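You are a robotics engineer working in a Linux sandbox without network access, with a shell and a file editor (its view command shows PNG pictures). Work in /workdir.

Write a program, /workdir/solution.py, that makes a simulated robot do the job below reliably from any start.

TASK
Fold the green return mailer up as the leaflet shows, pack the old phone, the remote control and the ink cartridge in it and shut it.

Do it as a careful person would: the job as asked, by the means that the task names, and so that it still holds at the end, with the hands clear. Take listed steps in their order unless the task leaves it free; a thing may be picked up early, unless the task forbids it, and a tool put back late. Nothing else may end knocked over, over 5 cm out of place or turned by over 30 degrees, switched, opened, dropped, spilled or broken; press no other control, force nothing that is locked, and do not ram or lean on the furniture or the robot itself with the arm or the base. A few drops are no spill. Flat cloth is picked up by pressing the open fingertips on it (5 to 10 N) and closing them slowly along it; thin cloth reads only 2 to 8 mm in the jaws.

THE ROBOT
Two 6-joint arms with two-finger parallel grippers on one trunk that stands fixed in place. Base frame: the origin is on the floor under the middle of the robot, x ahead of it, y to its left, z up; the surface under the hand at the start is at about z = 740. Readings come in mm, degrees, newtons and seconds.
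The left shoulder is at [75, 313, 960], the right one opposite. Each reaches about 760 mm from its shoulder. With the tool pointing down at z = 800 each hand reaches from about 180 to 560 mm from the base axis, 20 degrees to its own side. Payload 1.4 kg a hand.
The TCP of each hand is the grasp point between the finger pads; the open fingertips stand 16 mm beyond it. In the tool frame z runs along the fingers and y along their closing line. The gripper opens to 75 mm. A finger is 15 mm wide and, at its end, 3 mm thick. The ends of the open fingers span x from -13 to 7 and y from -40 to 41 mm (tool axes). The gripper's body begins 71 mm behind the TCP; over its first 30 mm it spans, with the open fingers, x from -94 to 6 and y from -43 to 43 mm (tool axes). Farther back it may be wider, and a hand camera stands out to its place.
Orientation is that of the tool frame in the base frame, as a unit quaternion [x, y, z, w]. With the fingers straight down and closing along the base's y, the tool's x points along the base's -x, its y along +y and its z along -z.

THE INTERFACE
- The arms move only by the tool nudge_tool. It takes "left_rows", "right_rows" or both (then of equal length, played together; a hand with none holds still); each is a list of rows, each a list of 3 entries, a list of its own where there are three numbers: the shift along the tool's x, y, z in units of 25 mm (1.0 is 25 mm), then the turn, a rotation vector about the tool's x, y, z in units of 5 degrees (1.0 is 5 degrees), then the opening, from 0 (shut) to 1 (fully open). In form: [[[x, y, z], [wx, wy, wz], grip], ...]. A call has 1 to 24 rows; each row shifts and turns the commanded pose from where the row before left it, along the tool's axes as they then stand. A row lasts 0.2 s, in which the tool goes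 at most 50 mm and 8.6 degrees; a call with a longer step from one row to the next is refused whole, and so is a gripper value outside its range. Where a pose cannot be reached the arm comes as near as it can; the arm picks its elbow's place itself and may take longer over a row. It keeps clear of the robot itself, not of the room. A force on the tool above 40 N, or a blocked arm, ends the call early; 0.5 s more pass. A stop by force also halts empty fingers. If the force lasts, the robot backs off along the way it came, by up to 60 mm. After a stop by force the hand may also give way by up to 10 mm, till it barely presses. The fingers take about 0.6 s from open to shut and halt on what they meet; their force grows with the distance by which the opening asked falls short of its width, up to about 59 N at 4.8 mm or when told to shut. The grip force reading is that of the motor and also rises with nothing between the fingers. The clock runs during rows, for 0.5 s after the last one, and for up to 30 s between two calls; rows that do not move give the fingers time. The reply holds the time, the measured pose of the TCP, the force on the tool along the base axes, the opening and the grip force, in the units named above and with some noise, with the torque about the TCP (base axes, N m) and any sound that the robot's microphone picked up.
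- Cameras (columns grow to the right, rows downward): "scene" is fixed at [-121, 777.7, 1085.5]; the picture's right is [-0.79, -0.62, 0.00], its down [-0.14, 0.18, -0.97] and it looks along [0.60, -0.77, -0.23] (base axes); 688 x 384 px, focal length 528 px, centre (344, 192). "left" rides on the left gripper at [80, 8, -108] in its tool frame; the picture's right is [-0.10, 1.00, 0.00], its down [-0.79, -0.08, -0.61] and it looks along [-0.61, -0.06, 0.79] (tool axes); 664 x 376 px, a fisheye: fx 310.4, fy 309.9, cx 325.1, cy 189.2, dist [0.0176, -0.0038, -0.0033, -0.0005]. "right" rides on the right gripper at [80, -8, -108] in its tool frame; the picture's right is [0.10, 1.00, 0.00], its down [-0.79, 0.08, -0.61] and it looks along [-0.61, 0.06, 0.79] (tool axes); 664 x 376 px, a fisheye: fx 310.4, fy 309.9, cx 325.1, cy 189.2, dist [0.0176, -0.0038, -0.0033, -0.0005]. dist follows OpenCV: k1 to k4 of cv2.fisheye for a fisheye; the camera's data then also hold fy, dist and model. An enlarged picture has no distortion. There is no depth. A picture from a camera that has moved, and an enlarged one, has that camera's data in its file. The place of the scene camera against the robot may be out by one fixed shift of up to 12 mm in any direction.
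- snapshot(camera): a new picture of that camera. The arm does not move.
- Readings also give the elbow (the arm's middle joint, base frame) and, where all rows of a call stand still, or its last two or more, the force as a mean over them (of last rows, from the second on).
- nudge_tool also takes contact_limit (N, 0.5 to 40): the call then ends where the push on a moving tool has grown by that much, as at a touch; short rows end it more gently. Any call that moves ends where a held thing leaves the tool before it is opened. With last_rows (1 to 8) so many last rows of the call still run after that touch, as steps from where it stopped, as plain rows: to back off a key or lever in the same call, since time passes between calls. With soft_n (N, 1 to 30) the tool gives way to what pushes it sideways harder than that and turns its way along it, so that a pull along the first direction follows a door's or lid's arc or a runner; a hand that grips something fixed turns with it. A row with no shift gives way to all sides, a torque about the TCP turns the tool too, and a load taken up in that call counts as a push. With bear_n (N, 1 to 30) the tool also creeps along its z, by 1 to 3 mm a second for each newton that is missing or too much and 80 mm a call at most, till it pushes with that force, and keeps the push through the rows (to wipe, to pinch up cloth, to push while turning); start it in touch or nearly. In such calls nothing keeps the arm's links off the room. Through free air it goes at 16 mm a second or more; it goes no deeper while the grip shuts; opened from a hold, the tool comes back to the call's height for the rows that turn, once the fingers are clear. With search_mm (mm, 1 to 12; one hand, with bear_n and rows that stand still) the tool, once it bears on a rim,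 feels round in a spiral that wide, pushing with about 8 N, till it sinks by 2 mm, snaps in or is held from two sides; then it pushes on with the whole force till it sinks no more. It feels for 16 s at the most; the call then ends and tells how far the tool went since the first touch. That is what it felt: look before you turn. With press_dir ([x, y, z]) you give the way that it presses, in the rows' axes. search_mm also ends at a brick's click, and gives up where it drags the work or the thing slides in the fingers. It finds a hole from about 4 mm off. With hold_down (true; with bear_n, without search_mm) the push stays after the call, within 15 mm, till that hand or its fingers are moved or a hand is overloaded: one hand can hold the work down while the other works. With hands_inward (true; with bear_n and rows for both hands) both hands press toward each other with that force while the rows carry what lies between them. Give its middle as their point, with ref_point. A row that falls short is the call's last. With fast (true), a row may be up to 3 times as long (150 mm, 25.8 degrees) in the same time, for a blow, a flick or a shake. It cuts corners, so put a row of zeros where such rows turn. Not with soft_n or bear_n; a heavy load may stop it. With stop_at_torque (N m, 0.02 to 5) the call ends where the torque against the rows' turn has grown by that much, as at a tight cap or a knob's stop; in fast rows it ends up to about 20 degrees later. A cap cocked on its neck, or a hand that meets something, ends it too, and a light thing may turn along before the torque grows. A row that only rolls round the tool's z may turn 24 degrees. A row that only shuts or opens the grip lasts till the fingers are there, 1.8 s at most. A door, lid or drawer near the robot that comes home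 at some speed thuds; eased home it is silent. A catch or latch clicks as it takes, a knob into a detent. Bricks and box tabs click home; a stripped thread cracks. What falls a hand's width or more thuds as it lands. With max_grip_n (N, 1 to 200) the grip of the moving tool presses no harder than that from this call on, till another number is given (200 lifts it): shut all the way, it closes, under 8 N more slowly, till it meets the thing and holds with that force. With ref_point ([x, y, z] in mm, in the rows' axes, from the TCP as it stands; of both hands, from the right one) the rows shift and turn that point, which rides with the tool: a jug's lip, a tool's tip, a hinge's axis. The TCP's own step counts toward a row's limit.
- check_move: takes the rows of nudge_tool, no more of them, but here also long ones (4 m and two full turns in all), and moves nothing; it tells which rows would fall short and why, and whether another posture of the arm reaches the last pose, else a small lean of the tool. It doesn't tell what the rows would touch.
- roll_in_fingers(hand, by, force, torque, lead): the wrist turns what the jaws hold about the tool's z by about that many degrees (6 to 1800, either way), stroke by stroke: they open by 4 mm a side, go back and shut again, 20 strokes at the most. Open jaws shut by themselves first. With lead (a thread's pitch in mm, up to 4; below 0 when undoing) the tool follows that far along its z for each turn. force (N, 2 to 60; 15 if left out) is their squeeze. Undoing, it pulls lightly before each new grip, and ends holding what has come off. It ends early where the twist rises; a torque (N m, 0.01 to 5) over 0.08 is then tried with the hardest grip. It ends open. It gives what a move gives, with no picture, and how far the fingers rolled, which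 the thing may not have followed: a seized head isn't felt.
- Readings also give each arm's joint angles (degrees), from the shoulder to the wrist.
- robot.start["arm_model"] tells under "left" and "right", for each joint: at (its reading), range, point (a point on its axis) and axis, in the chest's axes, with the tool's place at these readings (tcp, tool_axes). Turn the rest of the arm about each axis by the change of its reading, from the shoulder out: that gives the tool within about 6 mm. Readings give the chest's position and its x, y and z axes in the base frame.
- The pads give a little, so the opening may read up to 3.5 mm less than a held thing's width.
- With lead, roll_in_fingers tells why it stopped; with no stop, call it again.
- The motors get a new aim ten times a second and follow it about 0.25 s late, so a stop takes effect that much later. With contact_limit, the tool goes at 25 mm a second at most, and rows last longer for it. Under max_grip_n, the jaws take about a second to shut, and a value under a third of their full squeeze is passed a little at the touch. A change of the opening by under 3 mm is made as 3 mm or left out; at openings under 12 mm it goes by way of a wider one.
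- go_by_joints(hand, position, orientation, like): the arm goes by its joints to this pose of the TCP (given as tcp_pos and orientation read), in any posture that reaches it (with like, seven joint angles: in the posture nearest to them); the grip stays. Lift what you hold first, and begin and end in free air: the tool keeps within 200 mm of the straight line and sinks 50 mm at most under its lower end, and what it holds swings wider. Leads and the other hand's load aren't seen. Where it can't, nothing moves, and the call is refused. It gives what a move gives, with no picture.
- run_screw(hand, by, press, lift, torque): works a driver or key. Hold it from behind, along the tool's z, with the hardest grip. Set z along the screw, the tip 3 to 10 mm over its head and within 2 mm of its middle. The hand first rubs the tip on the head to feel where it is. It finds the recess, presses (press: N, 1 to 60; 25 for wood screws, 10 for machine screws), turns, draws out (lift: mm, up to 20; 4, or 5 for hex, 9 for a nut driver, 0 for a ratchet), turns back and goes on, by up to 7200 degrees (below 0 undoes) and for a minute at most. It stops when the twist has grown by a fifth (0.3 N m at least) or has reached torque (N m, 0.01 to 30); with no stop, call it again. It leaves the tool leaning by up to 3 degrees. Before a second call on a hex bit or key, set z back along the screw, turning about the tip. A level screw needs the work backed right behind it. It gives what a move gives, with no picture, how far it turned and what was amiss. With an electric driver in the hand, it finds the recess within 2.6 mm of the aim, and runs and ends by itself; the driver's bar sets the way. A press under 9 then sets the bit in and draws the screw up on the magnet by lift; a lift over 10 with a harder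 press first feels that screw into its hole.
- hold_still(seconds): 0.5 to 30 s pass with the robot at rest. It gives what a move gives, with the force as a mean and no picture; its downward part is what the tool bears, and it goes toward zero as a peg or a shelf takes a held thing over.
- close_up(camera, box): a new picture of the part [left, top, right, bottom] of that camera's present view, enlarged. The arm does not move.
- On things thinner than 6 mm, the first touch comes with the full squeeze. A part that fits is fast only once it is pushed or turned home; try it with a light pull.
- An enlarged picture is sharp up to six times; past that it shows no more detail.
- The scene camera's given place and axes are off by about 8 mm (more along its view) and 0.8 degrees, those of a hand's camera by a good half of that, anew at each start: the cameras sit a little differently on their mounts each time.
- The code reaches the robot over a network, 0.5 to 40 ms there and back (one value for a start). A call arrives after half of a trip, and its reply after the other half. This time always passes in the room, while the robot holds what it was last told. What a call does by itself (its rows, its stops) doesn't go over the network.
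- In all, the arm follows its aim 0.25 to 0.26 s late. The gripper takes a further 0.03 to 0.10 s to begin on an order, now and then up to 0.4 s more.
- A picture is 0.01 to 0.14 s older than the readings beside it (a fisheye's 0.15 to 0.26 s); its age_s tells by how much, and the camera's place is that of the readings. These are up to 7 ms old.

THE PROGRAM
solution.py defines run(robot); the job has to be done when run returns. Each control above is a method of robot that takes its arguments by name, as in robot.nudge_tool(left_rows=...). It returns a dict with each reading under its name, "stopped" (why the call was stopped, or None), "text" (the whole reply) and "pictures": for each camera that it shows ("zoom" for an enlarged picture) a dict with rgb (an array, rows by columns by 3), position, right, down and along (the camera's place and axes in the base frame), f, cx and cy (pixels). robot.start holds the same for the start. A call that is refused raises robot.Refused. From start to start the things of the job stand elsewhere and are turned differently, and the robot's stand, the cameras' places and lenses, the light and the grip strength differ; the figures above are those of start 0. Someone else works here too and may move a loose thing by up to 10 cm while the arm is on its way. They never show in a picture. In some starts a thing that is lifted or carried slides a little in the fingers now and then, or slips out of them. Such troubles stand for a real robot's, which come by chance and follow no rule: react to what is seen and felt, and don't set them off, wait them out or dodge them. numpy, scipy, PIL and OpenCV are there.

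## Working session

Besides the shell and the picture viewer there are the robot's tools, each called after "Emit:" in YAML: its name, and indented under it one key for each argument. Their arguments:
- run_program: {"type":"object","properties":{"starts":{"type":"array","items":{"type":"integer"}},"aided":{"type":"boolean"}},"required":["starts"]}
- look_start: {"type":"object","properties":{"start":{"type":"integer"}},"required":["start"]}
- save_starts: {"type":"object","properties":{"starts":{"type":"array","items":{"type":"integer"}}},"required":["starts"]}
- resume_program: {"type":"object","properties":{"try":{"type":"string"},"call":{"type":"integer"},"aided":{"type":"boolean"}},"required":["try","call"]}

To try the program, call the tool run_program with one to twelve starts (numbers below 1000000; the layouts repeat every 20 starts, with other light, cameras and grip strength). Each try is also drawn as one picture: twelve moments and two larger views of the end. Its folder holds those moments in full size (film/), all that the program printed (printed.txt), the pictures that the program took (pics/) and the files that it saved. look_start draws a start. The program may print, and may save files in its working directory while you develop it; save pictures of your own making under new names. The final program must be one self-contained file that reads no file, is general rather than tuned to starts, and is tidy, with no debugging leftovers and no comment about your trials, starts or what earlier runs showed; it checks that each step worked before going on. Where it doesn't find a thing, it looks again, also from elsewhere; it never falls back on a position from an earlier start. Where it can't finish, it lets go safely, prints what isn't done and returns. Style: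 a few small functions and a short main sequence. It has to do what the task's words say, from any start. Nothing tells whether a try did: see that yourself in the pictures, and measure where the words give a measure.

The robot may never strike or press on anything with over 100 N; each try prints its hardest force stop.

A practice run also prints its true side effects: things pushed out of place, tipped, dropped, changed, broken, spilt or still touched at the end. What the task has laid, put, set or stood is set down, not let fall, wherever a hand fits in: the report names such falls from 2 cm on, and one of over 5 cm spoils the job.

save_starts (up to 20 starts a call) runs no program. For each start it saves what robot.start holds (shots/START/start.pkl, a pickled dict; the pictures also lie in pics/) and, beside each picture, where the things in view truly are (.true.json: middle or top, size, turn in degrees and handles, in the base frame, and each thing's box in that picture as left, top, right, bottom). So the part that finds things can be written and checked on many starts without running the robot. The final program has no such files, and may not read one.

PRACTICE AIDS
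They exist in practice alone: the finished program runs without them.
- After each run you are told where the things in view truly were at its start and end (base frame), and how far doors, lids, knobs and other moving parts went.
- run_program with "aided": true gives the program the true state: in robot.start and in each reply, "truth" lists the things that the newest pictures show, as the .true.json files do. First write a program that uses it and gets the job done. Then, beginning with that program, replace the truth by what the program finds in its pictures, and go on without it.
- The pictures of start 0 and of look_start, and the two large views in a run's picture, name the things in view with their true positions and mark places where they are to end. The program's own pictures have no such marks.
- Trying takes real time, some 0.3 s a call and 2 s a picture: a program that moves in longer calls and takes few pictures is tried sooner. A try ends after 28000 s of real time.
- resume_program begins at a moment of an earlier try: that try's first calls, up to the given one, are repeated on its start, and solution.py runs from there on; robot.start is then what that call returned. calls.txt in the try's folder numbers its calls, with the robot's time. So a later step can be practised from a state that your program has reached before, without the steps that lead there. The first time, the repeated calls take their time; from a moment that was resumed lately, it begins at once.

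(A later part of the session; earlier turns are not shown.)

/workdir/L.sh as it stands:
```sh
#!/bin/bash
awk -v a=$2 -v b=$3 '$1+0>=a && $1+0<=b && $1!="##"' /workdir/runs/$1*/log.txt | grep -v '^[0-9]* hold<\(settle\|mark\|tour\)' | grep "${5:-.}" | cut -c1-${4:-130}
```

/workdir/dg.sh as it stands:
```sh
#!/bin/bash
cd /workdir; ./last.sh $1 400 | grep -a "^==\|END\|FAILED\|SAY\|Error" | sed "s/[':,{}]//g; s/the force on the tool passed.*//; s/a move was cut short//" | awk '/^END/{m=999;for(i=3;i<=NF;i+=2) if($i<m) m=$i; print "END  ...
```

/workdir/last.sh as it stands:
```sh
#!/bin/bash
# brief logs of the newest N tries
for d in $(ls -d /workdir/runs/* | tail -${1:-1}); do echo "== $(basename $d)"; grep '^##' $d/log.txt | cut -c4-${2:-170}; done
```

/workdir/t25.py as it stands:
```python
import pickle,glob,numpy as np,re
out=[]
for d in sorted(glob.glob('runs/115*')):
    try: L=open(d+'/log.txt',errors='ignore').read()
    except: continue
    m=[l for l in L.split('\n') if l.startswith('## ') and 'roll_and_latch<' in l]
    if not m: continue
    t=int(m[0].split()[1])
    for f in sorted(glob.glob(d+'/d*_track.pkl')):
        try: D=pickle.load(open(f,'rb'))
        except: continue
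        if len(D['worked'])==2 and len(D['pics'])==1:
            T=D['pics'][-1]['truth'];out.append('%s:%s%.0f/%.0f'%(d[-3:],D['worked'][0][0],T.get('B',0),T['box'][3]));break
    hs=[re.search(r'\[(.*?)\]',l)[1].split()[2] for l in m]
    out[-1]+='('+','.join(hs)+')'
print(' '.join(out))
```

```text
truly, at the start (base frame, mm): green return mailer middle [357.0, -55.0, 741.0], turned -72.0 degrees; old phone middle [597.0, -285.0, 748.0], turned -162.0 degrees; green return mailer inside top [361.0, -54.0, 743.0], turned -72.0 degrees; remote control middle [613.0, 179.0, 748.0], turned 102.0 degrees; ink cartridge middle [744.0, 264.0, 748.0], turned 149.0 degrees; green return mailer right front ear middle [308.0, -198.0, 741.0], turned to -0.0 degrees (shut 90.0, open 0.0); green return mailer front wall middle [269.0, -85.0, 741.0], turned to -0.0 degrees (shut 90.0, open 0.0); green return mailer right outer wall middle [400.0, -183.0, 741.0], turned to -0.0 degrees (shut 90.0, open 0.0); green return mailer right wall top middle [412.0, -221.0, 741.0], turned to 0.0 degrees (shut 90.0, open 0.0); green return mailer right inner wall middle [425.0, -259.0, 741.0], turned to 0.0 degrees (shut 90.0, open 0.0); green return mailer right back ear middle [482.0, -140.0, 741.0], turned to 0.0 degrees (shut 90.0, open 0.0); green return mailer back wall middle [446.0, -26.0, 741.0], turned to -0.0 degrees (shut 90.0, open 0.0); green return mailer left front ear middle [232.0, 30.0, 741.0], turned to -0.0 degrees (shut 90.0, open 0.0); green return mailer left outer wall middle [315.0, 73.0, 741.0], turned to -0.0 degrees (shut 90.0, open 0.0); green return mailer left back ear middle [406.0, 88.0, 741.0], turned to 0.0 degrees (shut 90.0, open 0.0); green return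 mailer left wall top middle [302.0, 111.0, 741.0], turned to 0.0 degrees (shut 90.0, open 0.0)
truly, at the end (base frame, mm): green return mailer left wall top middle [346.0, 65.0, 815.0], turned to 88.0 degrees (shut 90.0, open 0.0); green return mailer right wall top middle [362.0, -125.0, 815.0], turned to 87.8 degrees (shut 90.0, open 0.0); green return mailer left outer wall middle [345.0, 68.0, 778.0], turned to 89.6 degrees (shut 90.0, open 0.0); green return mailer left lid wing middle [348.0, 56.0, 785.0], turned to 92.2 degrees (shut 90.0, open 0.0); green return mailer right outer wall middle [363.0, -128.0, 778.0], turned to 89.6 degrees (shut 90.0, open 0.0); green return mailer left inner wall middle [346.0, 61.0, 779.0], turned to 91.4 degrees (shut 90.0, open 0.0); green return mailer right inner wall middle [362.0, -121.0, 779.0], turned to 91.6 degrees (shut 90.0, open 0.0); green return mailer lid middle [354.0, -30.0, 812.0], turned to 91.4 degrees (shut 90.0, open 0.0); green return mailer front wall middle [297.0, -35.0, 778.0], turned to 89.4 degrees (shut 90.0, open 0.0)
truly, parts that move: green return mailer right front ear turns from 90 (shut) to 0 (open) degrees: -0 at the start, -6.7 to 151.1 on the way, 89.5 at the end; green return mailer front wall turns from 90 (shut) to 0 (open) degrees: -0 at the start, -0 to 138.4 on the way, 89.4 at the end; green return mailer right outer wall turns from 90 (shut) to 0 (open) degrees: -0 at the start, -0.1 to 90.4 on the way, 89.6 at the end; green return mailer right wall top turns from 90 (shut) to 0 (open) degrees: 0 at the start, -0.5 to 91.3 on the way, 87.8 at the end; green return mailer right inner wall turns from 90 (shut) to 0 (open) degrees: 0 at the start, -0.1 to 135.8 on the way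, 91.6 at the end; green return mailer right back ear turns from 90 (shut) to 0 (open) degrees: 0 at the start, -0.1 to 154.4 on the way, 89.5 at the end; green return mailer back wall turns from 90 (shut) to 0 (open) degrees: -0 at the start, -0.1 to 91.1 on the way, 91 at the end; green return mailer left front ear turns from 90 (shut) to 0 (open) degrees: -0 at the start, -6.7 to 150.6 on the way, 89.5 at the end

start 194: the program ran to its end; ended at 1435 s after 1529 calls; force stops 1, the hardest at 40 N; side effects: none; picture: runs/115_start194/film.png
truly, at the start (base frame, mm): green return mailer middle [347.0, -88.0, 741.0], turned -109.0 degrees; old phone middle [657.0, -249.0, 748.0], turned -16.0 degrees; green return mailer inside top [351.0, -89.0, 743.0], turned -109.0 degrees; remote control middle [639.0, 39.0, 748.0], turned 158.0 degrees; ink cartridge middle [544.0, 209.0, 748.0], turned 110.0 degrees; green return mailer left front ear middle [301.0, 56.0, 741.0], turned to -0.0 degrees (shut 90.0, open 0.0); green return mailer right outer wall middle [302.0, -215.0, 741.0], turned to -0.0 degrees (shut 90.0, open 0.0); green return mailer right back ear middle [394.0, -232.0, 741.0], turned to 0.0 degrees (shut 90.0, open 0.0); green return mailer left outer wall middle [392.0, 40.0, 741.0], turned to -0.0 degrees (shut 90.0, open 0.0); green return mailer left wall top middle [406.0, 77.0, 741.0], turned to 0.0 degrees (shut 90.0, open 0.0); green return mailer left inner wall middle [419.0, 114.0, 741.0], turned to 0.0 degrees (shut 90.0, open 0.0); green return mailer right wall top middle [289.0, -253.0, 741.0], turned to 0.0 degrees (shut 90.0, open 0.0); green return mailer back wall middle [435.0, -119.0, 741.0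], turned to -0.0 degrees (shut 90.0, open 0.0); green return mailer right front ear middle [221.0, -170.0, 741.0], turned to -0.0 degrees (shut 90.0, open 0.0); green return mailer right inner wall middle [276.0, -290.0, 741.0], turned to 0.0 degrees (shut 90.0, open 0.0); green return mailer front wall middle [260.0, -57.0, 741.0], turned to -0.0 degrees (shut 90.0, open 0.0)
truly, at the end (base frame, mm): green return mailer left wall top middle [359.0, 35.0, 815.0], turned to 88.4 degrees (shut 90.0, open 0.0); green return mailer right wall top middle [368.0, -156.0, 815.0], turned to 88.3 degrees (shut 90.0, open 0.0); green return mailer left outer wall middle [359.0, 38.0, 778.0], turned to 89.6 degrees (shut 90.0, open 0.0); green return mailer left lid wing middle [361.0, 26.0, 785.0], turned to 91.2 degrees (shut 90.0, open 0.0); green return mailer right outer wall middle [368.0, -159.0, 778.0], turned to 89.6 degrees (shut 90.0, open 0.0); green return mailer left inner wall middle [359.0, 31.0, 779.0], turned to 91.1 degrees (shut 90.0, open 0.0); green return mailer right inner wall middle [368.0, -152.0, 779.0], turned to 91.1 degrees (shut 90.0, open 0.0); green return mailer lid middle [364.0, -60.0, 812.0], turned to 91.4 degrees (shut 90.0, open 0.0); green return mailer front wall middle [307.0, -63.0, 778.0], turned to 89.3 degrees (shut 90.0, open 0.0); bottle cap middle [578.0, 422.0, 734.0], turned -94.0 degrees
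truly, parts that move: green return mailer left front ear turns from 90 (shut) to 0 (open) degrees: -0 at the start, -4.7 to 151.4 on the way, 89.5 at the end; green return mailer right outer wall turns from 90 (shut) to 0 (open) degrees: -0 at the start, -0.1 to 90.3 on the way, 89.6 at the end; green return mailer right back ear turns from 90 (shut) to 0 (open) degrees: 0 at the start, 0 to 150.9 on the way, 89.5 at the end; green return mailer left outer wall turns from 90 (shut) to 0 (open) degrees: -0 at the start, -0.1 to 90.4 on the way, 89.6 at the end; green return mailer left wall top turns from 90 (shut) to 0 (open) degrees: 0 at the start, -0.5 to 90.5 on the way, 88.4 at the end; green return mailer left inner wall turns from 90 (shut) to 0 (open) degrees: 0 at the start, -0.1 to 132.6 on the way, 91.1 at the end; green return mailer right wall top turns from 90 (shut) to 0 (open) degrees: 0 at the start, -0.6 to 90.5 on the way, 88.3 at the end; green return mailer back wall turns from 90 (shut) to 0 (open) degrees: -0 at the start, -0.1 to 91.1 on the way, 91 at the end

start 195: the program ran to its end; ended at 1465 s after 1514 calls; force stops 0; side effects: none; picture: runs/115_start195/film.png
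truly, at the start (base frame, mm): green return mailer middle [414.0, -30.0, 741.0], turned -116.0 degrees; old phone middle [620.0, -393.0, 748.0], turned -48.0 degrees; green return mailer inside top [418.0, -32.0, 743.0], turned -116.0 degrees; remote control middle [630.0, 152.0, 748.0], turned 88.0 degrees; ink cartridge middle [626.0, 258.0, 748.0], turned 100.0 degrees; green return mailer right wall top middle [337.0, -187.0, 741.0], turned to 0.0 degrees (shut 90.0, open 0.0); green return mailer right outer wall middle [355.0, -151.0, 741.0], turned to -0.0 degrees (shut 90.0, open 0.0); green return mailer right front ear middle [279.0, -97.0, 741.0], turned to -0.0 degrees (shut 90.0, open 0.0); green return mailer right inner wall middle [319.0, -222.0, 741.0], turned to 0.0 degrees (shut 90.0, open 0.0); green return mailer right back ear middle [443.0, -179.0, 741.0], turned to 0.0 degrees (shut 90.0, open 0.0); green return mailer front wall middle [331.0, 11.0, 741.0], turned to -0.0 degrees (shut 90.0, open 0.0); green return mailer back wall middle [498.0, -72.0, 741.0], turned to -0.0 degrees (shut 90.0, open 0.0); green return mailer right lid wing middle [529.0, -214.0, 741.0], turned to 0.0 degrees (shut 90.0, open 0.0); green return mailer lid middle [580.0, -112.0, 741.0], turned to -0.0 degrees (shut 90.0, open 0.0); green return mailer left front ear middle [386.0, 118.0, 741.0], turned to -0.0 degrees (shut 90.0, open 0.0); green return mailer left outer wall middle [474.0, 91.0, 741.0], turned to -0.0 degrees (shut 90.0, open 0.0)
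truly, at the end (base frame, mm): green return mailer left wall top middle [364.0, 63.0, 815.0], turned to 88.1 degrees (shut 90.0, open 0.0); green return mailer right wall top middle [375.0, -127.0, 815.0], turned to 89.2 degrees (shut 90.0, open 0.0); green return mailer left outer wall middle [363.0, 66.0, 778.0], turned to 89.6 degrees (shut 90.0, open 0.0); green return mailer right outer wall middle [375.0, -131.0, 778.0], turned to 89.6 degrees (shut 90.0, open 0.0); green return mailer left inner wall middle [364.0, 59.0, 779.0], turned to 91.3 degrees (shut 90.0, open 0.0); green return mailer right inner wall middle [374.0, -124.0, 779.0], turned to 90.2 degrees (shut 90.0, open 0.0); green return mailer lid middle [369.0, -32.0, 812.0], turned to 91.4 degrees (shut 90.0, open 0.0); green return mailer front wall middle [312.0, -36.0, 778.0], turned to 89.3 degrees (shut 90.0, open 0.0)
truly, parts that move: green return mailer right wall top turns from 90 (shut) to 0 (open) degrees: 0 at the start, -0.5 to 90.2 on the way, 89.2 at the end; green return mailer right outer wall turns from 90 (shut) to 0 (open) degrees: -0 at the start, -0.2 to 90.4 on the way, 89.6 at the end; green return mailer right front ear turns from 90 (shut) to 0 (open) degrees: -0 at the start, -5.9 to 150.3 on the way, 89.5 at the end; green return mailer right inner wall turns from 90 (shut) to 0 (open) degrees: 0 at the start, -0.1 to 138.9 on the way, 90.2 at the end; green return mailer right back ear turns from 90 (shut) to 0 (open) degrees: 0 at the start, -0.1 to 153.9 on the way, 89.5 at the end; green return mailer front wall turns from 90 (shut) to 0 (open) degrees: -0 at the start, -0 to 138 on the way, 89.3 at the end; green return mailer back wall turns from 90 (shut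) to 0 (open) degrees: -0 at the start, -0.1 to 91.1 on the way, 91 at the end; green return mailer right lid wing turns from 90 (shut) to 0 (open) degrees: 0 at the start, 0 to 155.1 on the way, 92.6 at the end

start 196: the program ran to its end; ended at 1495 s after 1547 calls; force stops 2, the hardest at 40 N; side effects: none; picture: runs/115_start196/film.png
truly, at the start (base frame, mm): green return mailer middle [374.0, -157.0, 741.0], turned -74.0 degrees; old phone middle [514.0, -398.0, 748.0], turned 128.0 degrees; green return mailer inside top [378.0, -155.0, 743.0], turned -74.0 degrees; remote control middle [582.0, 76.0, 748.0], turned 66.0 degrees; ink cartridge middle [478.0, 102.0, 748.0], turned -3.0 degrees; green return mailer front wall middle [285.0, -181.0, 741.0], turned to -0.0 degrees (shut 90.0, open 0.0); green return mailer right front ear middle [318.0, -297.0, 741.0], turned to -0.0 degrees (shut 90.0, open 0.0); green return mailer right outer wall middle [411.0, -287.0, 741.0], turned to -0.0 degrees (shut 90.0, open 0.0); green return mailer right wall top middle [421.0, -325.0, 741.0], turned to 0.0 degrees (shut 90.0, open 0.0); bottle cap middle [578.0, 497.0, 734.0], turned -4.0 degrees; bottle cap middle [578.0, 372.0, 734.0], turned -94.0 degrees; green return mailer right inner wall middle [432.0, -363.0, 741.0], turned to 0.0 degrees (shut 90.0, open 0.0); green return mailer right back ear middle [495.0, -248.0, 741.0], turned to 0.0 degrees (shut 90.0, open 0.0); green return mailer back wall middle [464.0, -132.0, 741.0], turned to -0.0 degrees (shut 90.0, open 0.0); green return mailer left front ear middle [254.0, -65.0, 741.0], turned to -0.0 degrees (shut 90.0, open 0.0); green return mailer left outer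 wall middle [338.0, -27.0, 741.0], turned to -0.0 degrees (shut 90.0, open 0.0)
truly, at the end (base frame, mm): green return mailer left wall top middle [363.0, 4.0, 815.0], turned to 89.9 degrees (shut 90.0, open 0.0); green return mailer right wall top middle [365.0, -187.0, 815.0], turned to 87.9 degrees (shut 90.0, open 0.0); green return mailer left outer wall middle [363.0, 7.0, 778.0], turned to 89.6 degrees (shut 90.0, open 0.0); green return mailer left lid wing middle [365.0, -6.0, 785.0], turned to 93.0 degrees (shut 90.0, open 0.0); green return mailer left inner wall middle [363.0, 0.0, 779.0], turned to 89.5 degrees (shut 90.0, open 0.0); green return mailer right outer wall middle [365.0, -190.0, 778.0], turned to 89.6 degrees (shut 90.0, open 0.0); green return mailer right inner wall middle [365.0, -183.0, 779.0], turned to 91.5 degrees (shut 90.0, open 0.0); green return mailer lid middle [365.0, -91.0, 812.0], turned to 91.4 degrees (shut 90.0, open 0.0); green return mailer front wall middle [307.0, -92.0, 778.0], turned to 89.3 degrees (shut 90.0, open 0.0); green return mailer back wall middle [420.0, -91.0, 778.0], turned to 91.0 degrees (shut 90.0, open 0.0); bottle cap middle [578.0, 372.0, 734.0], turned -94.0 degrees
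truly, parts that move: green return mailer front wall turns from 90 (shut) to 0 (open) degrees: -0 at the start, -0 to 138.4 on the way, 89.3 at the end; green return mailer right front ear turns from 90 (shut) to 0 (open) degrees: -0 at the start, -6.7 to 150.1 on the way, 89.5 at the end; green return mailer right outer wall turns from 90 (shut) to 0 (open) degrees: -0 at the start, -0.1 to 90.4 on the way, 89.6 at the end; green return mailer right wall top turns from 90 (shut) to 0 (open) degrees: 0 at the start, -0.5 to 89.9 on the way, 87.9 at the end; green return mailer right inner wall turns from 90 (shut) to 0 (open) degrees: 0 at the start, -0.1 to 135.8 on the way, 91.5 at the end; green return mailer right back ear turns from 90 (shut) to 0 (open) degrees: 0 at the start, 0 to 154 on the way, 89.5 at the end; green return mailer back wall turns from 90 (shut) to 0 (open) degrees: -0 at the start, -0 to 91.1 on the way, 91 at the end; green return mailer left front ear turns from 90 (shut) to 0 (open) degrees: -0 at the start, -6.7 to 150.9 on the way, 89.5 at the end

start 197: the program ran to its end; ended at 1004 s after 1064 calls; force stops 0; side effects: none; picture: runs/115_start197/film.png
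truly, at the start (base frame, mm): green return mailer middle [305.0, 78.0, 741.0], turned -102.0 degrees; old phone middle [526.0, -250.0, 748.0], turned 83.0 degrees; green return mailer inside top [309.0, 77.0, 743.0], turned -102.0 degrees; remote control middle [490.0, 285.0, 748.0], turned 169.0 degrees; ink cartridge middle [583.0, 250.0, 748.0], turned 71.0 degrees; green return mailer right outer wall middle [276.0, -54.0, 741.0], turned to -0.0 degrees (shut 90.0, open 0.0); green return mailer right wall top middle [267.0, -92.0, 741.0], turned to 0.0 degrees (shut 90.0, open 0.0); green return mailer right inner wall middle [259.0, -131.0, 741.0], turned to 0.0 degrees (shut 90.0, open 0.0); green return mailer right front ear middle [190.0, -19.0, 741.0], turned to -0.0 degrees (shut 90.0, open 0.0); green return mailer left outer wall middle [334.0, 210.0, 741.0], turned to -0.0 degrees (shut 90.0, open 0.0); green return mailer left wall top middle [343.0, 249.0, 741.0], turned to 0.0 degrees (shut 90.0, open 0.0); green return mailer right back ear middle [369.0, -59.0, 741.0], turned to 0.0 degrees (shut 90.0, open 0.0); green return mailer left inner wall middle [351.0, 287.0, 741.0], turned to 0.0 degrees (shut 90.0, open 0.0); green return mailer left front ear middle [242.0, 215.0, 741.0], turned to -0.0 degrees (shut 90.0, open 0.0); green return mailer left back ear middle [421.0, 176.0, 741.0], turned to 0.0 degrees (shut 90.0, open 0.0); green return mailer front wall middle [215.0, 98.0, 741.0], turned to -0.0 degrees (shut 90.0, open 0.0)
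truly, at the end (base frame, mm): green return mailer middle [267.0, -136.0, 741.0], turned -53.0 degrees; old phone middle [288.0, -132.0, 751.0], turned -145.0 degrees; green return mailer inside top [270.0, -133.0, 743.0], turned -53.0 degrees; remote control middle [381.0, -16.0, 748.0], turned 176.0 degrees; ink cartridge middle [583.0, 250.0, 748.0], turned 71.0 degrees; green return mailer right lid wing middle [378.0, -194.0, 869.0], turned to -0.2 degrees (shut 90.0, open 0.0); green return mailer tuck flap middle [306.0, -106.0, 957.0], turned to 0.0 degrees (shut 90.0, open 0.0); green return mailer right wall top middle [325.0, -212.0, 815.0], turned to 90.2 degrees (shut 90.0, open 0.0); green return mailer lid middle [309.0, -104.0, 869.0], turned to 1.3 degrees (shut 90.0, open 0.0); green return mailer right outer wall middle [327.0, -214.0, 778.0], turned to 89.6 degrees (shut 90.0, open 0.0); green return mailer right inner wall middle [322.0, -209.0, 779.0], turned to 89.2 degrees (shut 90.0, open 0.0); green return mailer front wall middle [222.0, -170.0, 778.0], turned to 89.5 degrees (shut 90.0, open 0.0); green return mailer back wall middle [311.0, -102.0, 778.0], turned to 91.0 degrees (shut 90.0, open 0.0); green return mailer left wall top middle [209.0, -60.0, 815.0], turned to 89.4 degrees (shut 90.0, open 0.0); green return mailer left lid wing middle [239.0, -13.0, 869.0], turned to 1.2 degrees (shut 90.0, open 0.0); green return mailer left inner wall middle [211.0, -63.0, 779.0], turned to 90.0 degrees (shut 90.0, open 0.0)
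truly, parts that move: green return mailer right outer wall turns from 90 (shut) to 0 (open) degrees: -0 at the start, -0.1 to 90.4 on the way, 89.6 at the end; green return mailer right wall top turns from 90 (shut) to 0 (open) degrees: 0 at the start, -0.7 to 90.6 on the way, 90.2 at the end; green return mailer right inner wall turns from 90 (shut) to 0 (open) degrees: 0 at the start, 0 to 139.7 on the way, 89.2 at the end; green return mailer right front ear turns from 90 (shut) to 0 (open) degrees: -0 at the start, -6.1 to 150.5 on the way, 89.5 at the end; green return mailer left outer wall turns from 90 (shut) to 0 (open) degrees: -0 at the start, -0.2 to 90.4 on the way, 89.6 at the end; green return mailer left wall top turns from 90 (shut) to 0 (open) degrees: 0 at the start, -0.5 to 91.4 on the way, 89.4 at the end; green return mailer right back ear turns from 90 (shut) to 0 (open) degrees: 0 at the start, -0.1 to 153.9 on the way, 89.5 at the end; green return mailer left inner wall turns from 90 (shut) to 0 (open) degrees: 0 at the start, -0.1 to 135.3 on the way, 90 at the end

start 198: the program ran to its end; ended at 1402 s after 1474 calls; force stops 0; side effects: none; picture: runs/115_start198/film.png
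truly, at the start (base frame, mm): green return mailer middle [267.0, 46.0, 741.0], turned -107.0 degrees; old phone middle [564.0, -188.0, 748.0], turned 130.0 degrees; green return mailer inside top [271.0, 45.0, 743.0], turned -107.0 degrees; remote control middle [485.0, 232.0, 748.0], turned 145.0 degrees; ink cartridge middle [597.0, 147.0, 748.0], turned -93.0 degrees; green return mailer right back ear middle [320.0, -95.0, 741.0], turned to 0.0 degrees (shut 90.0, open 0.0); green return mailer left outer wall middle [305.0, 176.0, 741.0], turned to -0.0 degrees (shut 90.0, open 0.0); green return mailer left wall top middle [317.0, 214.0, 741.0], turned to 0.0 degrees (shut 90.0, open 0.0); green return mailer left back ear middle [389.0, 135.0, 741.0], turned to 0.0 degrees (shut 90.0, open 0.0); green return mailer left inner wall middle [328.0, 251.0, 741.0], turned to 0.0 degrees (shut 90.0, open 0.0); green return mailer right outer wall middle [228.0, -83.0, 741.0], turned to -0.0 degrees (shut 90.0, open 0.0); green return mailer right lid wing middle [411.0, -116.0, 741.0], turned to 0.0 degrees (shut 90.0, open 0.0); green return mailer right wall top middle [217.0, -121.0, 741.0], turned to 0.0 degrees (shut 90.0, open 0.0); green return mailer right inner wall middle [206.0, -159.0, 741.0], turned to 0.0 degrees (shut 90.0, open 0.0); green return mailer back wall middle [356.0, 20.0, 741.0], turned to -0.0 degrees (shut 90.0, open 0.0); green return mailer left front ear middle [213.0, 188.0, 741.0], turned to -0.0 degrees (shut 90.0, open 0.0)
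truly, at the end (base frame, mm): green return mailer left wall top middle [353.0, 62.0, 815.0], turned to 88.2 degrees (shut 90.0, open 0.0); green return mailer right wall top middle [368.0, -128.0, 815.0], turned to 88.6 degrees (shut 90.0, open 0.0); green return mailer left outer wall middle [352.0, 65.0, 778.0], turned to 89.6 degrees (shut 90.0, open 0.0); green return mailer right outer wall middle [368.0, -132.0, 778.0], turned to 89.6 degrees (shut 90.0, open 0.0); green return mailer left inner wall middle [353.0, 58.0, 779.0], turned to 91.2 degrees (shut 90.0, open 0.0); green return mailer right inner wall middle [368.0, -124.0, 779.0], turned to 90.8 degrees (shut 90.0, open 0.0); green return mailer lid middle [361.0, -33.0, 812.0], turned to 91.4 degrees (shut 90.0, open 0.0); green return mailer front wall middle [303.0, -38.0, 778.0], turned to 89.3 degrees (shut 90.0, open 0.0); bottle cap middle [528.0, 522.0, 734.0], turned -94.0 degrees
truly, parts that move: green return mailer right back ear turns from 90 (shut) to 0 (open) degrees: 0 at the start, 0 to 151.8 on the way, 89.5 at the end; green return mailer left outer wall turns from 90 (shut) to 0 (open) degrees: -0 at the start, -0.2 to 90.4 on the way, 89.6 at the end; green return mailer left wall top turns from 90 (shut) to 0 (open) degrees: 0 at the start, -0.6 to 90.2 on the way, 88.2 at the end; green return mailer left back ear turns from 90 (shut) to 0 (open) degrees: 0 at the start, 0 to 155.6 on the way, 89.5 at the end; green return mailer left inner wall turns from 90 (shut) to 0 (open) degrees: 0 at the start, -0.1 to 138.8 on the way, 91.2 at the end; green return mailer right outer wall turns from 90 (shut) to 0 (open) degrees: -0 at the start, -0.1 to 90.4 on the way, 89.6 at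 the end; green return mailer right lid wing turns from 90 (shut) to 0 (open) degrees: 0 at the start, 0 to 154 on the way, 91.9 at the end; green return mailer right wall top turns from 90 (shut) to 0 (open) degrees: 0 at the start, -0.6 to 91.5 on the way, 88.6 at the end

start 199: the program ran to its end; ended at 1548 s after 1634 calls; force stops 2, the hardest at 40 N; side effects: none; picture: runs/115_start199/film.png
truly, at the start (base frame, mm): green return mailer middle [309.0, 106.0, 741.0], turned -114.0 degrees; old phone middle [610.0, -220.0, 748.0], turned 175.0 degrees; green return mailer inside top [312.0, 105.0, 743.0], turned -114.0 degrees; remote control middle [559.0, 303.0, 748.0], turned -148.0 degrees; ink cartridge middle [720.0, 293.0, 748.0], turned 167.0 degrees; green return mailer right outer wall middle [253.0, -17.0, 741.0], turned to -0.0 degrees (shut 90.0, open 0.0); green return mailer right wall top middle [237.0, -53.0, 741.0], turned to 0.0 degrees (shut 90.0, open 0.0); green return mailer left outer wall middle [364.0, 230.0, 741.0], turned to -0.0 degrees (shut 90.0, open 0.0); green return mailer left front ear middle [274.0, 254.0, 741.0], turned to -0.0 degrees (shut 90.0, open 0.0); green return mailer left wall top middle [380.0, 266.0, 741.0], turned to 0.0 degrees (shut 90.0, open 0.0); green return mailer right back ear middle [343.0, -41.0, 741.0], turned to 0.0 degrees (shut 90.0, open 0.0); green return mailer right inner wall middle [221.0, -89.0, 741.0], turned to 0.0 degrees (shut 90.0, open 0.0); green return mailer left inner wall middle [396.0, 302.0, 741.0], turned to 0.0 degrees (shut 90.0, open 0.0); green return mailer right front ear middle [176.0, 34.0, 741.0], turned to -0.0 degrees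 (shut 90.0, open 0.0); green return mailer front wall middle [224.0, 145.0, 741.0], turned to -0.0 degrees (shut 90.0, open 0.0); green return mailer left back ear middle [441.0, 179.0, 741.0], turned to 0.0 degrees (shut 90.0, open 0.0)
truly, at the end (base frame, mm): green return mailer left wall top middle [351.0, 57.0, 815.0], turned to 88.1 degrees (shut 90.0, open 0.0); green return mailer right wall top middle [363.0, -133.0, 815.0], turned to 88.6 degrees (shut 90.0, open 0.0); green return mailer left outer wall middle [351.0, 60.0, 778.0], turned to 89.6 degrees (shut 90.0, open 0.0); green return mailer right outer wall middle [364.0, -136.0, 778.0], turned to 89.6 degrees (shut 90.0, open 0.0); green return mailer left lid wing middle [354.0, 48.0, 785.0], turned to 91.9 degrees (shut 90.0, open 0.0); green return mailer left inner wall middle [352.0, 53.0, 779.0], turned to 91.3 degrees (shut 90.0, open 0.0); green return mailer right inner wall middle [363.0, -129.0, 779.0], turned to 90.8 degrees (shut 90.0, open 0.0); green return mailer lid middle [358.0, -38.0, 812.0], turned to 91.4 degrees (shut 90.0, open 0.0); green return mailer front wall middle [301.0, -41.0, 778.0], turned to 89.3 degrees (shut 90.0, open 0.0)
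truly, parts that move: green return mailer right outer wall turns from 90 (shut) to 0 (open) degrees: -0 at the start, -0.1 to 90.3 on the way, 89.6 at the end; green return mailer right wall top turns from 90 (shut) to 0 (open) degrees: 0 at the start, -0.5 to 90.7 on the way, 88.6 at the end; green return mailer left outer wall turns from 90 (shut) to 0 (open) degrees: -0 at the start, -0.1 to 90.4 on the way, 89.6 at the end; green return mailer left front ear turns from 90 (shut) to 0 (open) degrees: -0 at the start, -8.7 to 150.6 on the way, 89.5 at the end; green return mailer left wall top turns from 90 (shut) to 0 (open) degrees: 0 at the start, -0.5 to 90.1 on the way, 88.1 at the end; green return mailer right back ear turns from 90 (shut) to 0 (open) degrees: 0 at the start, -0.1 to 152.8 on the way, 89.5 at the end; green return mailer right inner wall turns from 90 (shut) to 0 (open) degrees: 0 at the start, -0.1 to 131.8 on the way, 90.8 at the end; green return mailer left inner wall turns from 90 (shut) to 0 (open) degrees: 0 at the start, -0.1 to 140.3 on the way, 91.3 at the end

start 207: the program ran to its end; ended at 1387 s after 1437 calls; force stops 0; side effects: none; picture: runs/115_start207/film.png
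truly, at the start (base frame, mm): green return mailer middle [264.0, 58.0, 741.0], turned -95.0 degrees; old phone middle [537.0, -281.0, 748.0], turned 79.0 degrees; green return mailer inside top [268.0, 57.0, 743.0], turned -95.0 degrees; remote control middle [474.0, 246.0, 748.0], turned -80.0 degrees; ink cartridge middle [591.0, 260.0, 748.0], turned -15.0 degrees; green return mailer right outer wall middle [252.0, -77.0, 741.0], turned to -0.0 degrees (shut 90.0, open 0.0); green return mailer right wall top middle [248.0, -116.0, 741.0], turned to 0.0 degrees (shut 90.0, open 0.0); green return mailer right back ear middle [345.0, -70.0, 741.0], turned to 0.0 degrees (shut 90.0, open 0.0); green return mailer right front ear middle [162.0, -54.0, 741.0], turned to -0.0 degrees (shut 90.0, open 0.0); green return mailer right inner wall middle [245.0, -155.0, 741.0], turned to 0.0 degrees (shut 90.0, open 0.0); green return mailer left wall top middle [280.0, 232.0, 741.0], turned to 0.0 degrees (shut 90.0, open 0.0); green return mailer left inner wall middle [284.0, 271.0, 741.0], turned to 0.0 degrees (shut 90.0, open 0.0); green return mailer left outer wall middle [277.0, 192.0, 741.0], turned to -0.0 degrees (shut 90.0, open 0.0); green return mailer back wall middle [357.0, 49.0, 741.0], turned to -0.0 degrees (shut 90.0, open 0.0); green return mailer left back ear middle [367.0, 169.0, 741.0], turned to 0.0 degrees (shut 90.0, open 0.0); green return mailer front wall middle [172.0, 66.0, 741.0], turned to -0.0 degrees (shut 90.0, open 0.0)
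truly, at the end (base frame, mm): green return mailer left wall top middle [346.0, 58.0, 815.0], turned to 89.9 degrees (shut 90.0, open 0.0); green return mailer right wall top middle [354.0, -132.0, 815.0], turned to 89.0 degrees (shut 90.0, open 0.0); green return mailer left outer wall middle [346.0, 62.0, 778.0], turned to 89.6 degrees (shut 90.0, open 0.0); green return mailer left lid wing middle [348.0, 49.0, 785.0], turned to 93.2 degrees (shut 90.0, open 0.0); green return mailer right outer wall middle [354.0, -135.0, 778.0], turned to 89.6 degrees (shut 90.0, open 0.0); green return mailer left inner wall middle [346.0, 54.0, 779.0], turned to 89.5 degrees (shut 90.0, open 0.0); green return mailer right inner wall middle [354.0, -128.0, 779.0], turned to 90.4 degrees (shut 90.0, open 0.0); green return mailer lid middle [350.0, -37.0, 812.0], turned to 91.4 degrees (shut 90.0, open 0.0); green return mailer front wall middle [293.0, -39.0, 778.0], turned to 89.3 degrees (shut 90.0, open 0.0); bottle cap middle [528.0, 472.0, 734.0], turned -94.0 degrees
truly, parts that move: green return mailer right outer wall turns from 90 (shut) to 0 (open) degrees: -0 at the start, -0.1 to 90.3 on the way, 89.6 at the end; green return mailer right wall top turns from 90 (shut) to 0 (open) degrees: 0 at the start, -0.6 to 91.4 on the way, 89 at the end; green return mailer right back ear turns from 90 (shut) to 0 (open) degrees: 0 at the start, 0 to 153.3 on the way, 89.5 at the end; green return mailer right front ear turns from 90 (shut) to 0 (open) degrees: -0 at the start, -7 to 149.9 on the way, 89.5 at the end; green return mailer right inner wall turns from 90 (shut) to 0 (open) degrees: 0 at the start, -0.1 to 136.1 on the way, 90.4 at the end; green return mailer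 left wall top turns from 90 (shut) to 0 (open) degrees: 0 at the start, -0.5 to 91.3 on the way, 89.9 at the end; green return mailer left inner wall turns from 90 (shut) to 0 (open) degrees: 0 at the start, -0.1 to 141.2 on the way, 89.5 at the end; green return mailer left outer wall turns from 90 (shut) to 0 (open) degrees: -0 at the start, -0.1 to 90.4 on the way, 89.6 at the end

start 227: the program ran to its end; ended at 1514 s after 1559 calls; force stops 0; side effects: none; picture: runs/115_start227/film.png
truly, at the start (base frame, mm): green return mailer middle [264.0, 58.0, 741.0], turned -95.0 degrees; old phone middle [537.0, -281.0, 748.0], turned 79.0 degrees; green return mailer inside top [268.0, 57.0, 743.0], turned -95.0 degrees; remote control middle [474.0, 246.0, 748.0], turned -80.0 degrees; ink cartridge middle [591.0, 260.0, 748.0], turned -15.0 degrees; green return mailer right back ear middle [345.0, -70.0, 741.0], turned to 0.0 degrees (shut 90.0, open 0.0); green return mailer right outer wall middle [252.0, -77.0, 741.0], turned to -0.0 degrees (shut 90.0, open 0.0); green return mailer right wall top middle [248.0, -116.0, 741.0], turned to 0.0 degrees (shut 90.0, open 0.0); green return mailer right lid wing middle [437.0, -73.0, 741.0], turned to 0.0 degrees (shut 90.0, open 0.0); green return mailer right inner wall middle [245.0, -155.0, 741.0], turned to 0.0 degrees (shut 90.0, open 0.0); green return mailer left inner wall middle [284.0, 271.0, 741.0], turned to 0.0 degrees (shut 90.0, open 0.0); green return mailer back wall middle [357.0, 49.0, 741.0], turned to -0.0 degrees (shut 90.0, open 0.0); green return mailer left wall top middle [280.0, 232.0, 741.0], turned to 0.0 degrees (shut 90.0, open 0.0); green return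 mailer left back ear middle [367.0, 169.0, 741.0], turned to 0.0 degrees (shut 90.0, open 0.0); green return mailer left outer wall middle [277.0, 192.0, 741.0], turned to -0.0 degrees (shut 90.0, open 0.0); green return mailer right front ear middle [162.0, -54.0, 741.0], turned to -0.0 degrees (shut 90.0, open 0.0)
truly, at the end (base frame, mm): green return mailer left wall top middle [347.0, 55.0, 815.0], turned to 88.5 degrees (shut 90.0, open 0.0); green return mailer right wall top middle [360.0, -135.0, 815.0], turned to 88.9 degrees (shut 90.0, open 0.0); green return mailer left outer wall middle [347.0, 59.0, 778.0], turned to 89.6 degrees (shut 90.0, open 0.0); green return mailer right outer wall middle [360.0, -138.0, 778.0], turned to 89.6 degrees (shut 90.0, open 0.0); green return mailer left lid wing middle [350.0, 46.0, 785.0], turned to 91.7 degrees (shut 90.0, open 0.0); green return mailer left inner wall middle [347.0, 52.0, 779.0], turned to 91.0 degrees (shut 90.0, open 0.0); green return mailer right inner wall middle [360.0, -131.0, 779.0], turned to 90.6 degrees (shut 90.0, open 0.0); green return mailer lid middle [354.0, -40.0, 812.0], turned to 91.4 degrees (shut 90.0, open 0.0); green return mailer front wall middle [297.0, -44.0, 778.0], turned to 89.3 degrees (shut 90.0, open 0.0); green return mailer back wall middle [409.0, -36.0, 778.0], turned to 91.0 degrees (shut 90.0, open 0.0); bottle cap middle [528.0, 472.0, 734.0], turned -94.0 degrees
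truly, parts that move: green return mailer right back ear turns from 90 (shut) to 0 (open) degrees: 0 at the start, 0 to 155.4 on the way, 89.5 at the end; green return mailer right outer wall turns from 90 (shut) to 0 (open) degrees: -0 at the start, -0.1 to 90.4 on the way, 89.6 at the end; green return mailer right wall top turns from 90 (shut) to 0 (open) degrees: 0 at the start, -0.5 to 91.4 on the way, 88.9 at the end; green return mailer right lid wing turns from 90 (shut) to 0 (open) degrees: 0 at the start, 0 to 156.1 on the way, 93.2 at the end; green return mailer right inner wall turns from 90 (shut) to 0 (open) degrees: 0 at the start, 0 to 135.5 on the way, 90.6 at the end; green return mailer left inner wall turns from 90 (shut) to 0 (open) degrees: 0 at the start, 0 to 140.9 on the way, 91 at the end; green return mailer back wall turns from 90 (shut) to 0 (open) degrees: -0 at the start, -0.1 to 91.1 on the way, 91 at the end; green return mailer left wall top turns from 90 (shut) to 0 (open) degrees: 0 at the start, -0.6 to 90.5 on the way, 88.5 at the end
```

```bash
cd /workdir && ./dg.sh 12; sed -i "s/glob.glob('runs\/09\[5-9\]\*')+glob.glob('runs\/1\[01\]\*')/glob.glob('runs\/115*')/" t25.py; python3 t25.py
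```

```text
== 115_start190
END n16 min 82
== 115_start191
SAY bringing the blank into place the left hand cannot reach [495.  50. 799.]
SAY folding the left back ear the flap did not come up
END n16 min 88
== 115_start192
END n16 min 88
== 115_start193
SAY rolling the left side  stopped in row 1 (left hand) 
SAY rolling the left side  stopped in row 1 (left hand) 
END n16 min 88
== 115_start194
SAY rolling the right side  stopped in row 1 (right hand) 
END n16 min 88
== 115_start195
END n16 min 88
== 115_start196
SAY rolling the right side  stopped in row 1 (right hand) 
SAY rolling the right side  stopped in row 1 (right hand) 
SAY creasing the left wing the right hand cannot reach [ 421. -219.  997.]
SAY creasing the left wing the right hand cannot reach [ 421. -219.  997.]
SAY creasing the left wing the right hand cannot reach [ 421. -219.  997.]
END n16 min 88
== 115_start197
FAILED the right hand cannot reach [ 376. -294.  914.] [(pack 1519) (lies_in_tray 1496) (move 329)]
== 115_start198
END n16 min 88
== 115_start199
SAY folding the front wall  stopped in row 11 (right hand) 
SAY rolling the right side  stopped in row 1 (right hand) 
SAY packing the old phone the old phone is not where it was seen
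END n16 min 88
== 115_start207
END n16 min 88
== 115_start227
SAY packing the old phone the old phone slipped out
SAY packing the old phone the old phone is not in the fingers
END n16 min 88
190:r88/1(0,3) 191:l88/-1(0,-2) 192:r88/0(0,2) 193:r88/2(2,5,6,7) 194:r86/0(0,3,4) 195:l88/-1(-1,-2) 196:r88/-1(0,1,-2,-1) 197:l89/-2(-2,-5) 198:r88/2(2,4) 199:r89/1(1,4,6) 207:r89/0(1,4) 227:r90/0(1,4)
```

```bash
cd /workdir && grep -a '^##' runs/115_start197/log.txt | tail -14 | cut -c1-150; ./L.sh 115_start197 925 1005 170 | grep -av "look<\|settle<" | tail -42
```

```text
## things search 2 phon 0.86 [536 -247] e5,-2,1
## things search 2 cont 0.76 [496 295] e6,5,1
## things search 2 cart 0.89 [595 256] e11,1,-0
## things hover< 1 phon 0.84 [536 -247] e5,-2,1
## things hover< 1 phon 0.83 [315 -243] e4,-0,2
## 910 pack [373 0 -4] e1.5,-0.1,0.5 q0.95 
## things lies_i 1 phon 0.83 [387 -8] e0,4,1
## things search 2 cont 0.75 [497 295] e7,5,-0
## things search 2 cart 0.89 [596 256] e12,1,-0
## things hover< 1 cont 0.76 [493 297] e3,7,-0
## things hover< 1 cont 0.89 [491 231] e9,1,-0
## things hover< 1 cont 0.74 [486 235] e4,5,-0
## 1002 pack [271 -134 38] e-0.2,-1.2,1.0 q0.96 
## FAILED the right hand cannot reach [ 376. -294.  914.] [('pack', 1519), ('lies_in_tray', 1496), ('move', 329)]
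926 search_table<pack R[-68 -236 208] o[-1 0 -2] w74.8 
933 park<search_table L[-99 224 209] o[0 0 -1] w75.1 R[-68 -235 209] o[-1 0 -1] w74.8 
936 park<search_table L[-71 246 219] o[-1 0 -1] w75.1 R[-37 -256 218] o[-1 -2 -2] w74.8 
940 approach<hover L[66 302 84] o[-6 0 -3] w75.1 
944 tow<fetch L[95 305 46] o[-4 0 -1] w53.9 cont=[483 227 748 260 0]
946 set_down<tow L[95 306 20] o[-3 0 -3] w29.9 
950 set_down<tow L[97 305 17] o[-2 0 0] w0.0 
951 set_down<tow L[91 305 8] o[-8 0 -8] w0.0 
952 set_down<tow L[89 305 5] o[-10 -1 -12] w0.0 
956 tow<fetch L[-91 239 10] o[-20 -1 -6] w0.0 cont=[481 225 748 263 0]
957 tow<fetch L[-91 238 9] o[-20 -2 -6] w0.0 R[-36 -253 220] o[0 0 0] w74.8 
958 lift<tow L[-66 236 73] o[4 -5 -2] w0.0 
960 approach<hover L[-111 236 73] o[-10 -2 0] w75.1 
965 approach<hover L[63 233 67] o[-8 -4 -6] w75.1 
971 pick<fetch L[90 241 30] o[-5 -2 -3] w75.1 box=[358 -3 741 2 0] phon=[374 -13 751 -88 0] lw=2
974 pick<fetch L[92 243 2] o[-3 0 -1] w75.1 
977 squeeze<pick L[94 243 0] o[-2 0 -3] w37.4 
978 pick<fetch L[95 243 20] o[-1 0 -3] w37.4 cont=[484 224 767 263 0]
980 lay_in<fetch L[-29 237 22] o[-8 2 -3] w37.4 box=[324 -10 741 24 0] phon=[343 -14 751 -67 0] cont=[358 228 768 265 13] Lid=2
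984 lay_in<fetch L[9 -7 97] o[1 1 -3] w37.4 box=[271 -132 741 37 0] phon=[292 -129 751 -55 0] cont=[377 -17 840 265 15] B=91 Lid=3
988 lay_in<fetch L[13 -5 33] o[-3 3 -3] w37.4 box=[269 -134 741 37 0] phon=[289 -131 751 -55 0] cont=[380 -16 777 265 14] Lid=2
992 lay_in<fetch L[14 -6 23] o[-2 2 -3] w37.4 cont=[381 -16 766 265 15]
993 lay_in<fetch L[15 -5 22] o[-1 2 -3] w46.4 R[-36 -253 220] o[0 0 0] w74.8 box=[267 -135 741 38 0] cont=[381 -16 748 266 0]
995 lay_in<fetch L[7 -6 107] o[3 2 -3] w46.4 
997 lay_in<fetch L[-12 201 128] o[-2 1 -2] w46.4 F=90
998 park<track L[-10 200 130] o[0 0 -5] w46.4 
1000 park<track L[-68 245 220] o[3 0 0] w75.1 
1004 mark<track L[277 269 219] o[0 -1 -1] w75.1 R[-34 -122 220] o[0 0 0] w74.8 
```

```bash
cd /workdir && grep -a "click\|lt=" runs/115_start190/log.txt | grep -av '^##' | tail -12 | cut -c1-170; for r in runs/115* runs/110* runs/107*; do echo -n "${r: -3}:"; grep -a "click" $r/log.txt | grep -av '^##' | awk '{n=gsub(/click/,""); printf "%s*%d ",$1,n}'; done
```

```text
758 roll<roll_and_latch L[-8 83 21] o[0 -3 1] w26.6 box=[368 -67 741 4 0] li=133 lt=30
760 roll<roll_and_latch L[-8 89 17] o[-1 -3 -5] w12.9 R[13 -100 30] o[3 -2 1] w9.1 li=121 lt=55
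761 roll<roll_and_latch L[-8 90 17] o[0 -3 -5] w11.8 R[12 -99 29] o[2 -1 0] w9.1 li=124 lt=53
764 latch<roll_and_latch L[0 92 16] o[-15 -2 -3] w11.0 box=[370 -66 741 3 0] li=120 lt=58
766 latch<roll_and_latch L[2 91 17] o[-12 -3 -2] w14.1 R[13 -98 29] o[3 0 -1] w9.1 lt=56
769 latch<roll_and_latch L[2 92 15] o[-13 -3 3] w14.1 f[-7 2 26] li=110 lt=66
770 latch<roll_and_latch L[2 92 14] o[-12 -3 3] w14.1 f[-7 2 23] R[13 -98 29] o[3 0 0] w9.1 li=107 lt=69
772 squeeze<latch L[4 93 14] o[-11 -1 3] w8.4 f[-6 3 24] box=[372 -67 741 2 0] li=108 lt=72
774 latch<roll_and_latch L[4 93 14] o[-11 -1 2] w9.1 f[-8 3 25] li=106 lt=74
777 latch<roll_and_latch L[4 94 13] o[-11 -1 1] w9.1 f[-7 2 27] li=100 lt=80 click, click
785 latch<roll_and_latch L[4 91 11] o[-11 -3 0] w14.4 f[-7 0 29] R[14 -99 29] o[3 -1 0] w9.1 li=97 lt=84
1309 crease_tuck<close L[-5 19 201] o[2 -1 0] w1.9 B=91 Lid=5 lt=82 Tuck=64
190:695*2 777*2 191:767*2 858*2 192:752*2 842*2 193:695*2 883*2 194:731*2 822*2 195:743*2 826*2 196:804*2 901*2 197:699*2 789*2 198:692*2 781*2 199:778*2 865*2 207:707*2 794*2 227:713*2 803*2 181:756*2 840*2 186:762*2 849*2 187:766*2 858*2 160:775*2 864*2 161:909*2 997*2 162:705*2 791*2 166:738*2 820*2 169:742*2 835*2 170:715*2 806*2 176:774*2 862*2 178:730*2 871*2 
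```

```bash
cd /workdir && ./L.sh 115_start190 762 800 200 | sed 's/<roll_and_latch//; s/ R\[[^w]*w[0-9.]*//' | cut -c1-100; echo; ./L.sh 115_start193 760 890 200 | grep -a "latch\|let_go" | sed 's/<roll_and_latch//; s/ R\[[^w]*w[0-9.]*//' | grep -av "^[0-9]* roll" | cut -c1-100 | head -60
```

```text
764 latch L[0 92 16] o[-15 -2 -3] w11.0 box=[370 -66 741 3 0] li=120 lt=58
764 latch L[0 92 16] o[-14 -2 -3] w10.6 
766 latch L[2 91 17] o[-12 -3 -2] w14.1 lt=56
767 latch L[2 91 16] o[-12 -3 5] w14.1 
768 latch L[2 91 16] o[-12 -3 5] w14.1 
769 latch L[2 92 15] o[-13 -3 3] w14.1 f[-7 2 26] li=110 lt=66
770 latch L[2 92 14] o[-12 -3 3] w14.1 f[-7 2 23] li=107 lt=69
772 squeeze<latch L[4 93 14] o[-11 -1 3] w8.4 f[-6 3 24] box=[372 -67 741 2 0] li=108 lt=72
773 squeeze<latch L[4 93 14] o[-11 -1 3] w9.1 f[-6 2 22] 
774 latch L[4 93 14] o[-11 -1 2] w9.1 f[-8 3 25] li=106 lt=74
775 latch L[4 93 13] o[-11 -1 2] w9.1 f[-8 3 25] 
777 latch L[4 94 13] o[-11 -1 1] w9.1 f[-7 2 27] li=100 lt=80 click, click
778 latch L[4 94 13] o[-11 -1 1] w9.1 f[-7 2 27] 
779 latch L[3 95 10] o[-12 0 -2] w9.1 f[-8 2 28] 
780 latch L[3 95 10] o[-12 0 -2] w9.1 f[-7 2 29] 
785 latch L[4 91 11] o[-11 -3 0] w14.4 f[-7 0 29] li=97 lt=84
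793 latch L[7 93 16] o[-8 -2 -4] w14.1 
794 latch L[7 93 16] o[-7 -1 -3] w14.1 
795 let_go<latch L[7 93 16] o[-1 0 0] w14.4 box=[374 -67 741 2 0]
796 let_go<latch L[7 93 16] o[-1 0 0] w32.3 
798 let_go<latch L[-15 87 97] o[1 -3 -1] w32.3 
799 park<let_go L[-11 83 139] o[4 -8 2] w32.3 

763 latch L[2 91 17] o[-12 -3 -2] w12.4 lt=55 li=122
764 latch L[2 91 17] o[-12 -3 -2] w12.1 
766 latch L[5 91 18] o[-9 -3 -1] w13.6 box=[367 -3 741 5 0]
767 latch L[5 91 17] o[-9 -3 6] w13.6 lt=64 li=113
768 latch L[6 91 17] o[-9 -3 6] w13.3 lt=66 li=111
769 latch L[6 91 16] o[-9 -3 5] w13.6 f[-6 1 26] lt=70 li=107
770 latch L[6 91 16] o[-9 -3 5] w13.6 f[-6 2 26] 
771 squeeze<latch L[7 91 17] o[0 0 0] w8.4 lt=73
772 let_go<back_off L[7 91 17] o[0 0 0] w8.4 
773 let_go<back_off L[11 83 20] o[4 -7 3] w75.0 lo=87 lt=51 li=91
774 let_go<back_off L[-8 85 86] o[3 1 -1] w75.0 box=[367 -1 742 5 0] lfe=88 lo=66 lbe=88 lt=38 li=76
775 park<let_go L[-5 80 140] o[7 -4 3] w75.0 
779 park<let_go L[-22 251 218] o[4 -2 -2] w75.0 
809 latch L[4 93 16] o[-10 -2 -3] w12.4 lt=69 li=108
810 latch L[5 93 17] o[-10 -2 -3] w12.4 
811 latch L[5 93 17] o[-10 -2 -3] w12.4 
813 latch L[5 93 16] o[-9 -1 5] w12.4 
814 latch L[5 93 16] o[-9 -1 5] w12.4 
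815 latch L[5 93 16] o[-10 -1 4] w12.4 f[-8 2 28] 
816 latch L[5 93 16] o[-10 -1 4] w12.4 f[-6 1 27] 
816 squeeze<latch L[6 93 17] o[0 0 0] w8.4 li=110
817 let_go<back_off L[6 93 17] o[0 0 0] w8.4 
819 let_go<back_off L[10 85 20] o[3 -7 3] w75.0 lo=87 lt=52 li=91
820 let_go<back_off L[-10 86 84] o[3 0 -2] w75.0 lfe=88 lo=69 lbe=88 lt=38 li=76
821 park<let_go L[-7 80 140] o[6 -6 3] w75.0 
824 park<let_go L[-20 252 218] o[4 -2 -2] w75.0 
850 latch L[7 91 18] o[-7 -3 -1] w11.5 lt=60 li=117
851 latch L[7 91 18] o[-7 -3 -1] w11.5 
852 latch L[10 90 19] o[-5 -4 -1] w14.9 lt=62 li=112
854 latch L[11 91 17] o[-4 -4 6] w13.6 lt=70 li=106
855 latch L[11 91 17] o[-4 -4 6] w13.6 
856 latch L[11 91 17] o[-4 -3 5] w13.6 f[-3 2 25] 
857 latch L[10 91 16] o[-5 -3 5] w13.3 f[-3 2 26] 
859 squeeze<latch L[11 92 17] o[-4 -2 5] w8.7 f[-5 4 27] box=[369 -5 741 5 0] li=109
860 squeeze<latch L[11 92 17] o[-4 -2 5] w8.7 f[-4 4 26] 
861 latch L[10 92 16] o[-4 -2 5] w8.7 f[-5 2 28] 
862 latch L[10 92 16] o[-4 -2 5] w8.7 f[-5 2 28] 
863 latch L[10 94 13] o[-5 -1 2] w8.7 f[-6 3 29] 
864 latch L[10 94 13] o[-5 -1 2] w8.7 f[-6 4 28] 
865 latch L[10 94 13] o[-5 -1 1] w8.7 f[-5 2 30] lt=71
866 latch L[10 94 13] o[-5 -1 1] w8.7 f[-4 3 30] 
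871 latch L[10 92 13] o[-5 -2 1] w13.9 f[-6 2 30] 
872 latch L[13 90 19] o[-2 -5 0] w13.9 lt=68
873 latch L[13 90 19] o[-2 -5 0] w13.9 
874 latch L[13 89 19] o[-2 -5 0] w13.6 
876 latch L[12 90 18] o[-3 -4 6] w13.9 lt=70 li=106
877 latch L[12 90 18] o[-3 -4 6] w13.9 
878 latch L[12 90 17] o[-2 -4 6] w13.9 f[-4 0 24] 
879 latch L[13 90 17] o[-2 -4 6] w13.9 f[-4 1 24] 
880 squeeze<latch L[13 92 17] o[-2 -3 6] w8.4 f[-4 3 23] li=109
882 squeeze<latch L[13 92 17] o[-2 -2 6] w9.3 f[-5 1 22] lt=74 li=106
883 latch L[13 92 16] o[-2 -3 5] w9.3 f[-5 1 26] lt=80 li=100 click, click
884 latch L[13 92 16] o[-2 -3 5] w9.3 f[-5 1 25] 
885 latch L[13 92 16] o[-2 -2 4] w9.3 f[-5 3 27] 
886 latch L[13 92 16] o[-2 -2 4] w9.3 f[-4 1 28] 
887 latch L[12 93 14] o[-3 -2 2] w9.3 f[-4 0 29] lt=84 li=97
888 latch L[12 93 14] o[-3 -2 2] w9.3 f[-5 0 29] 
```

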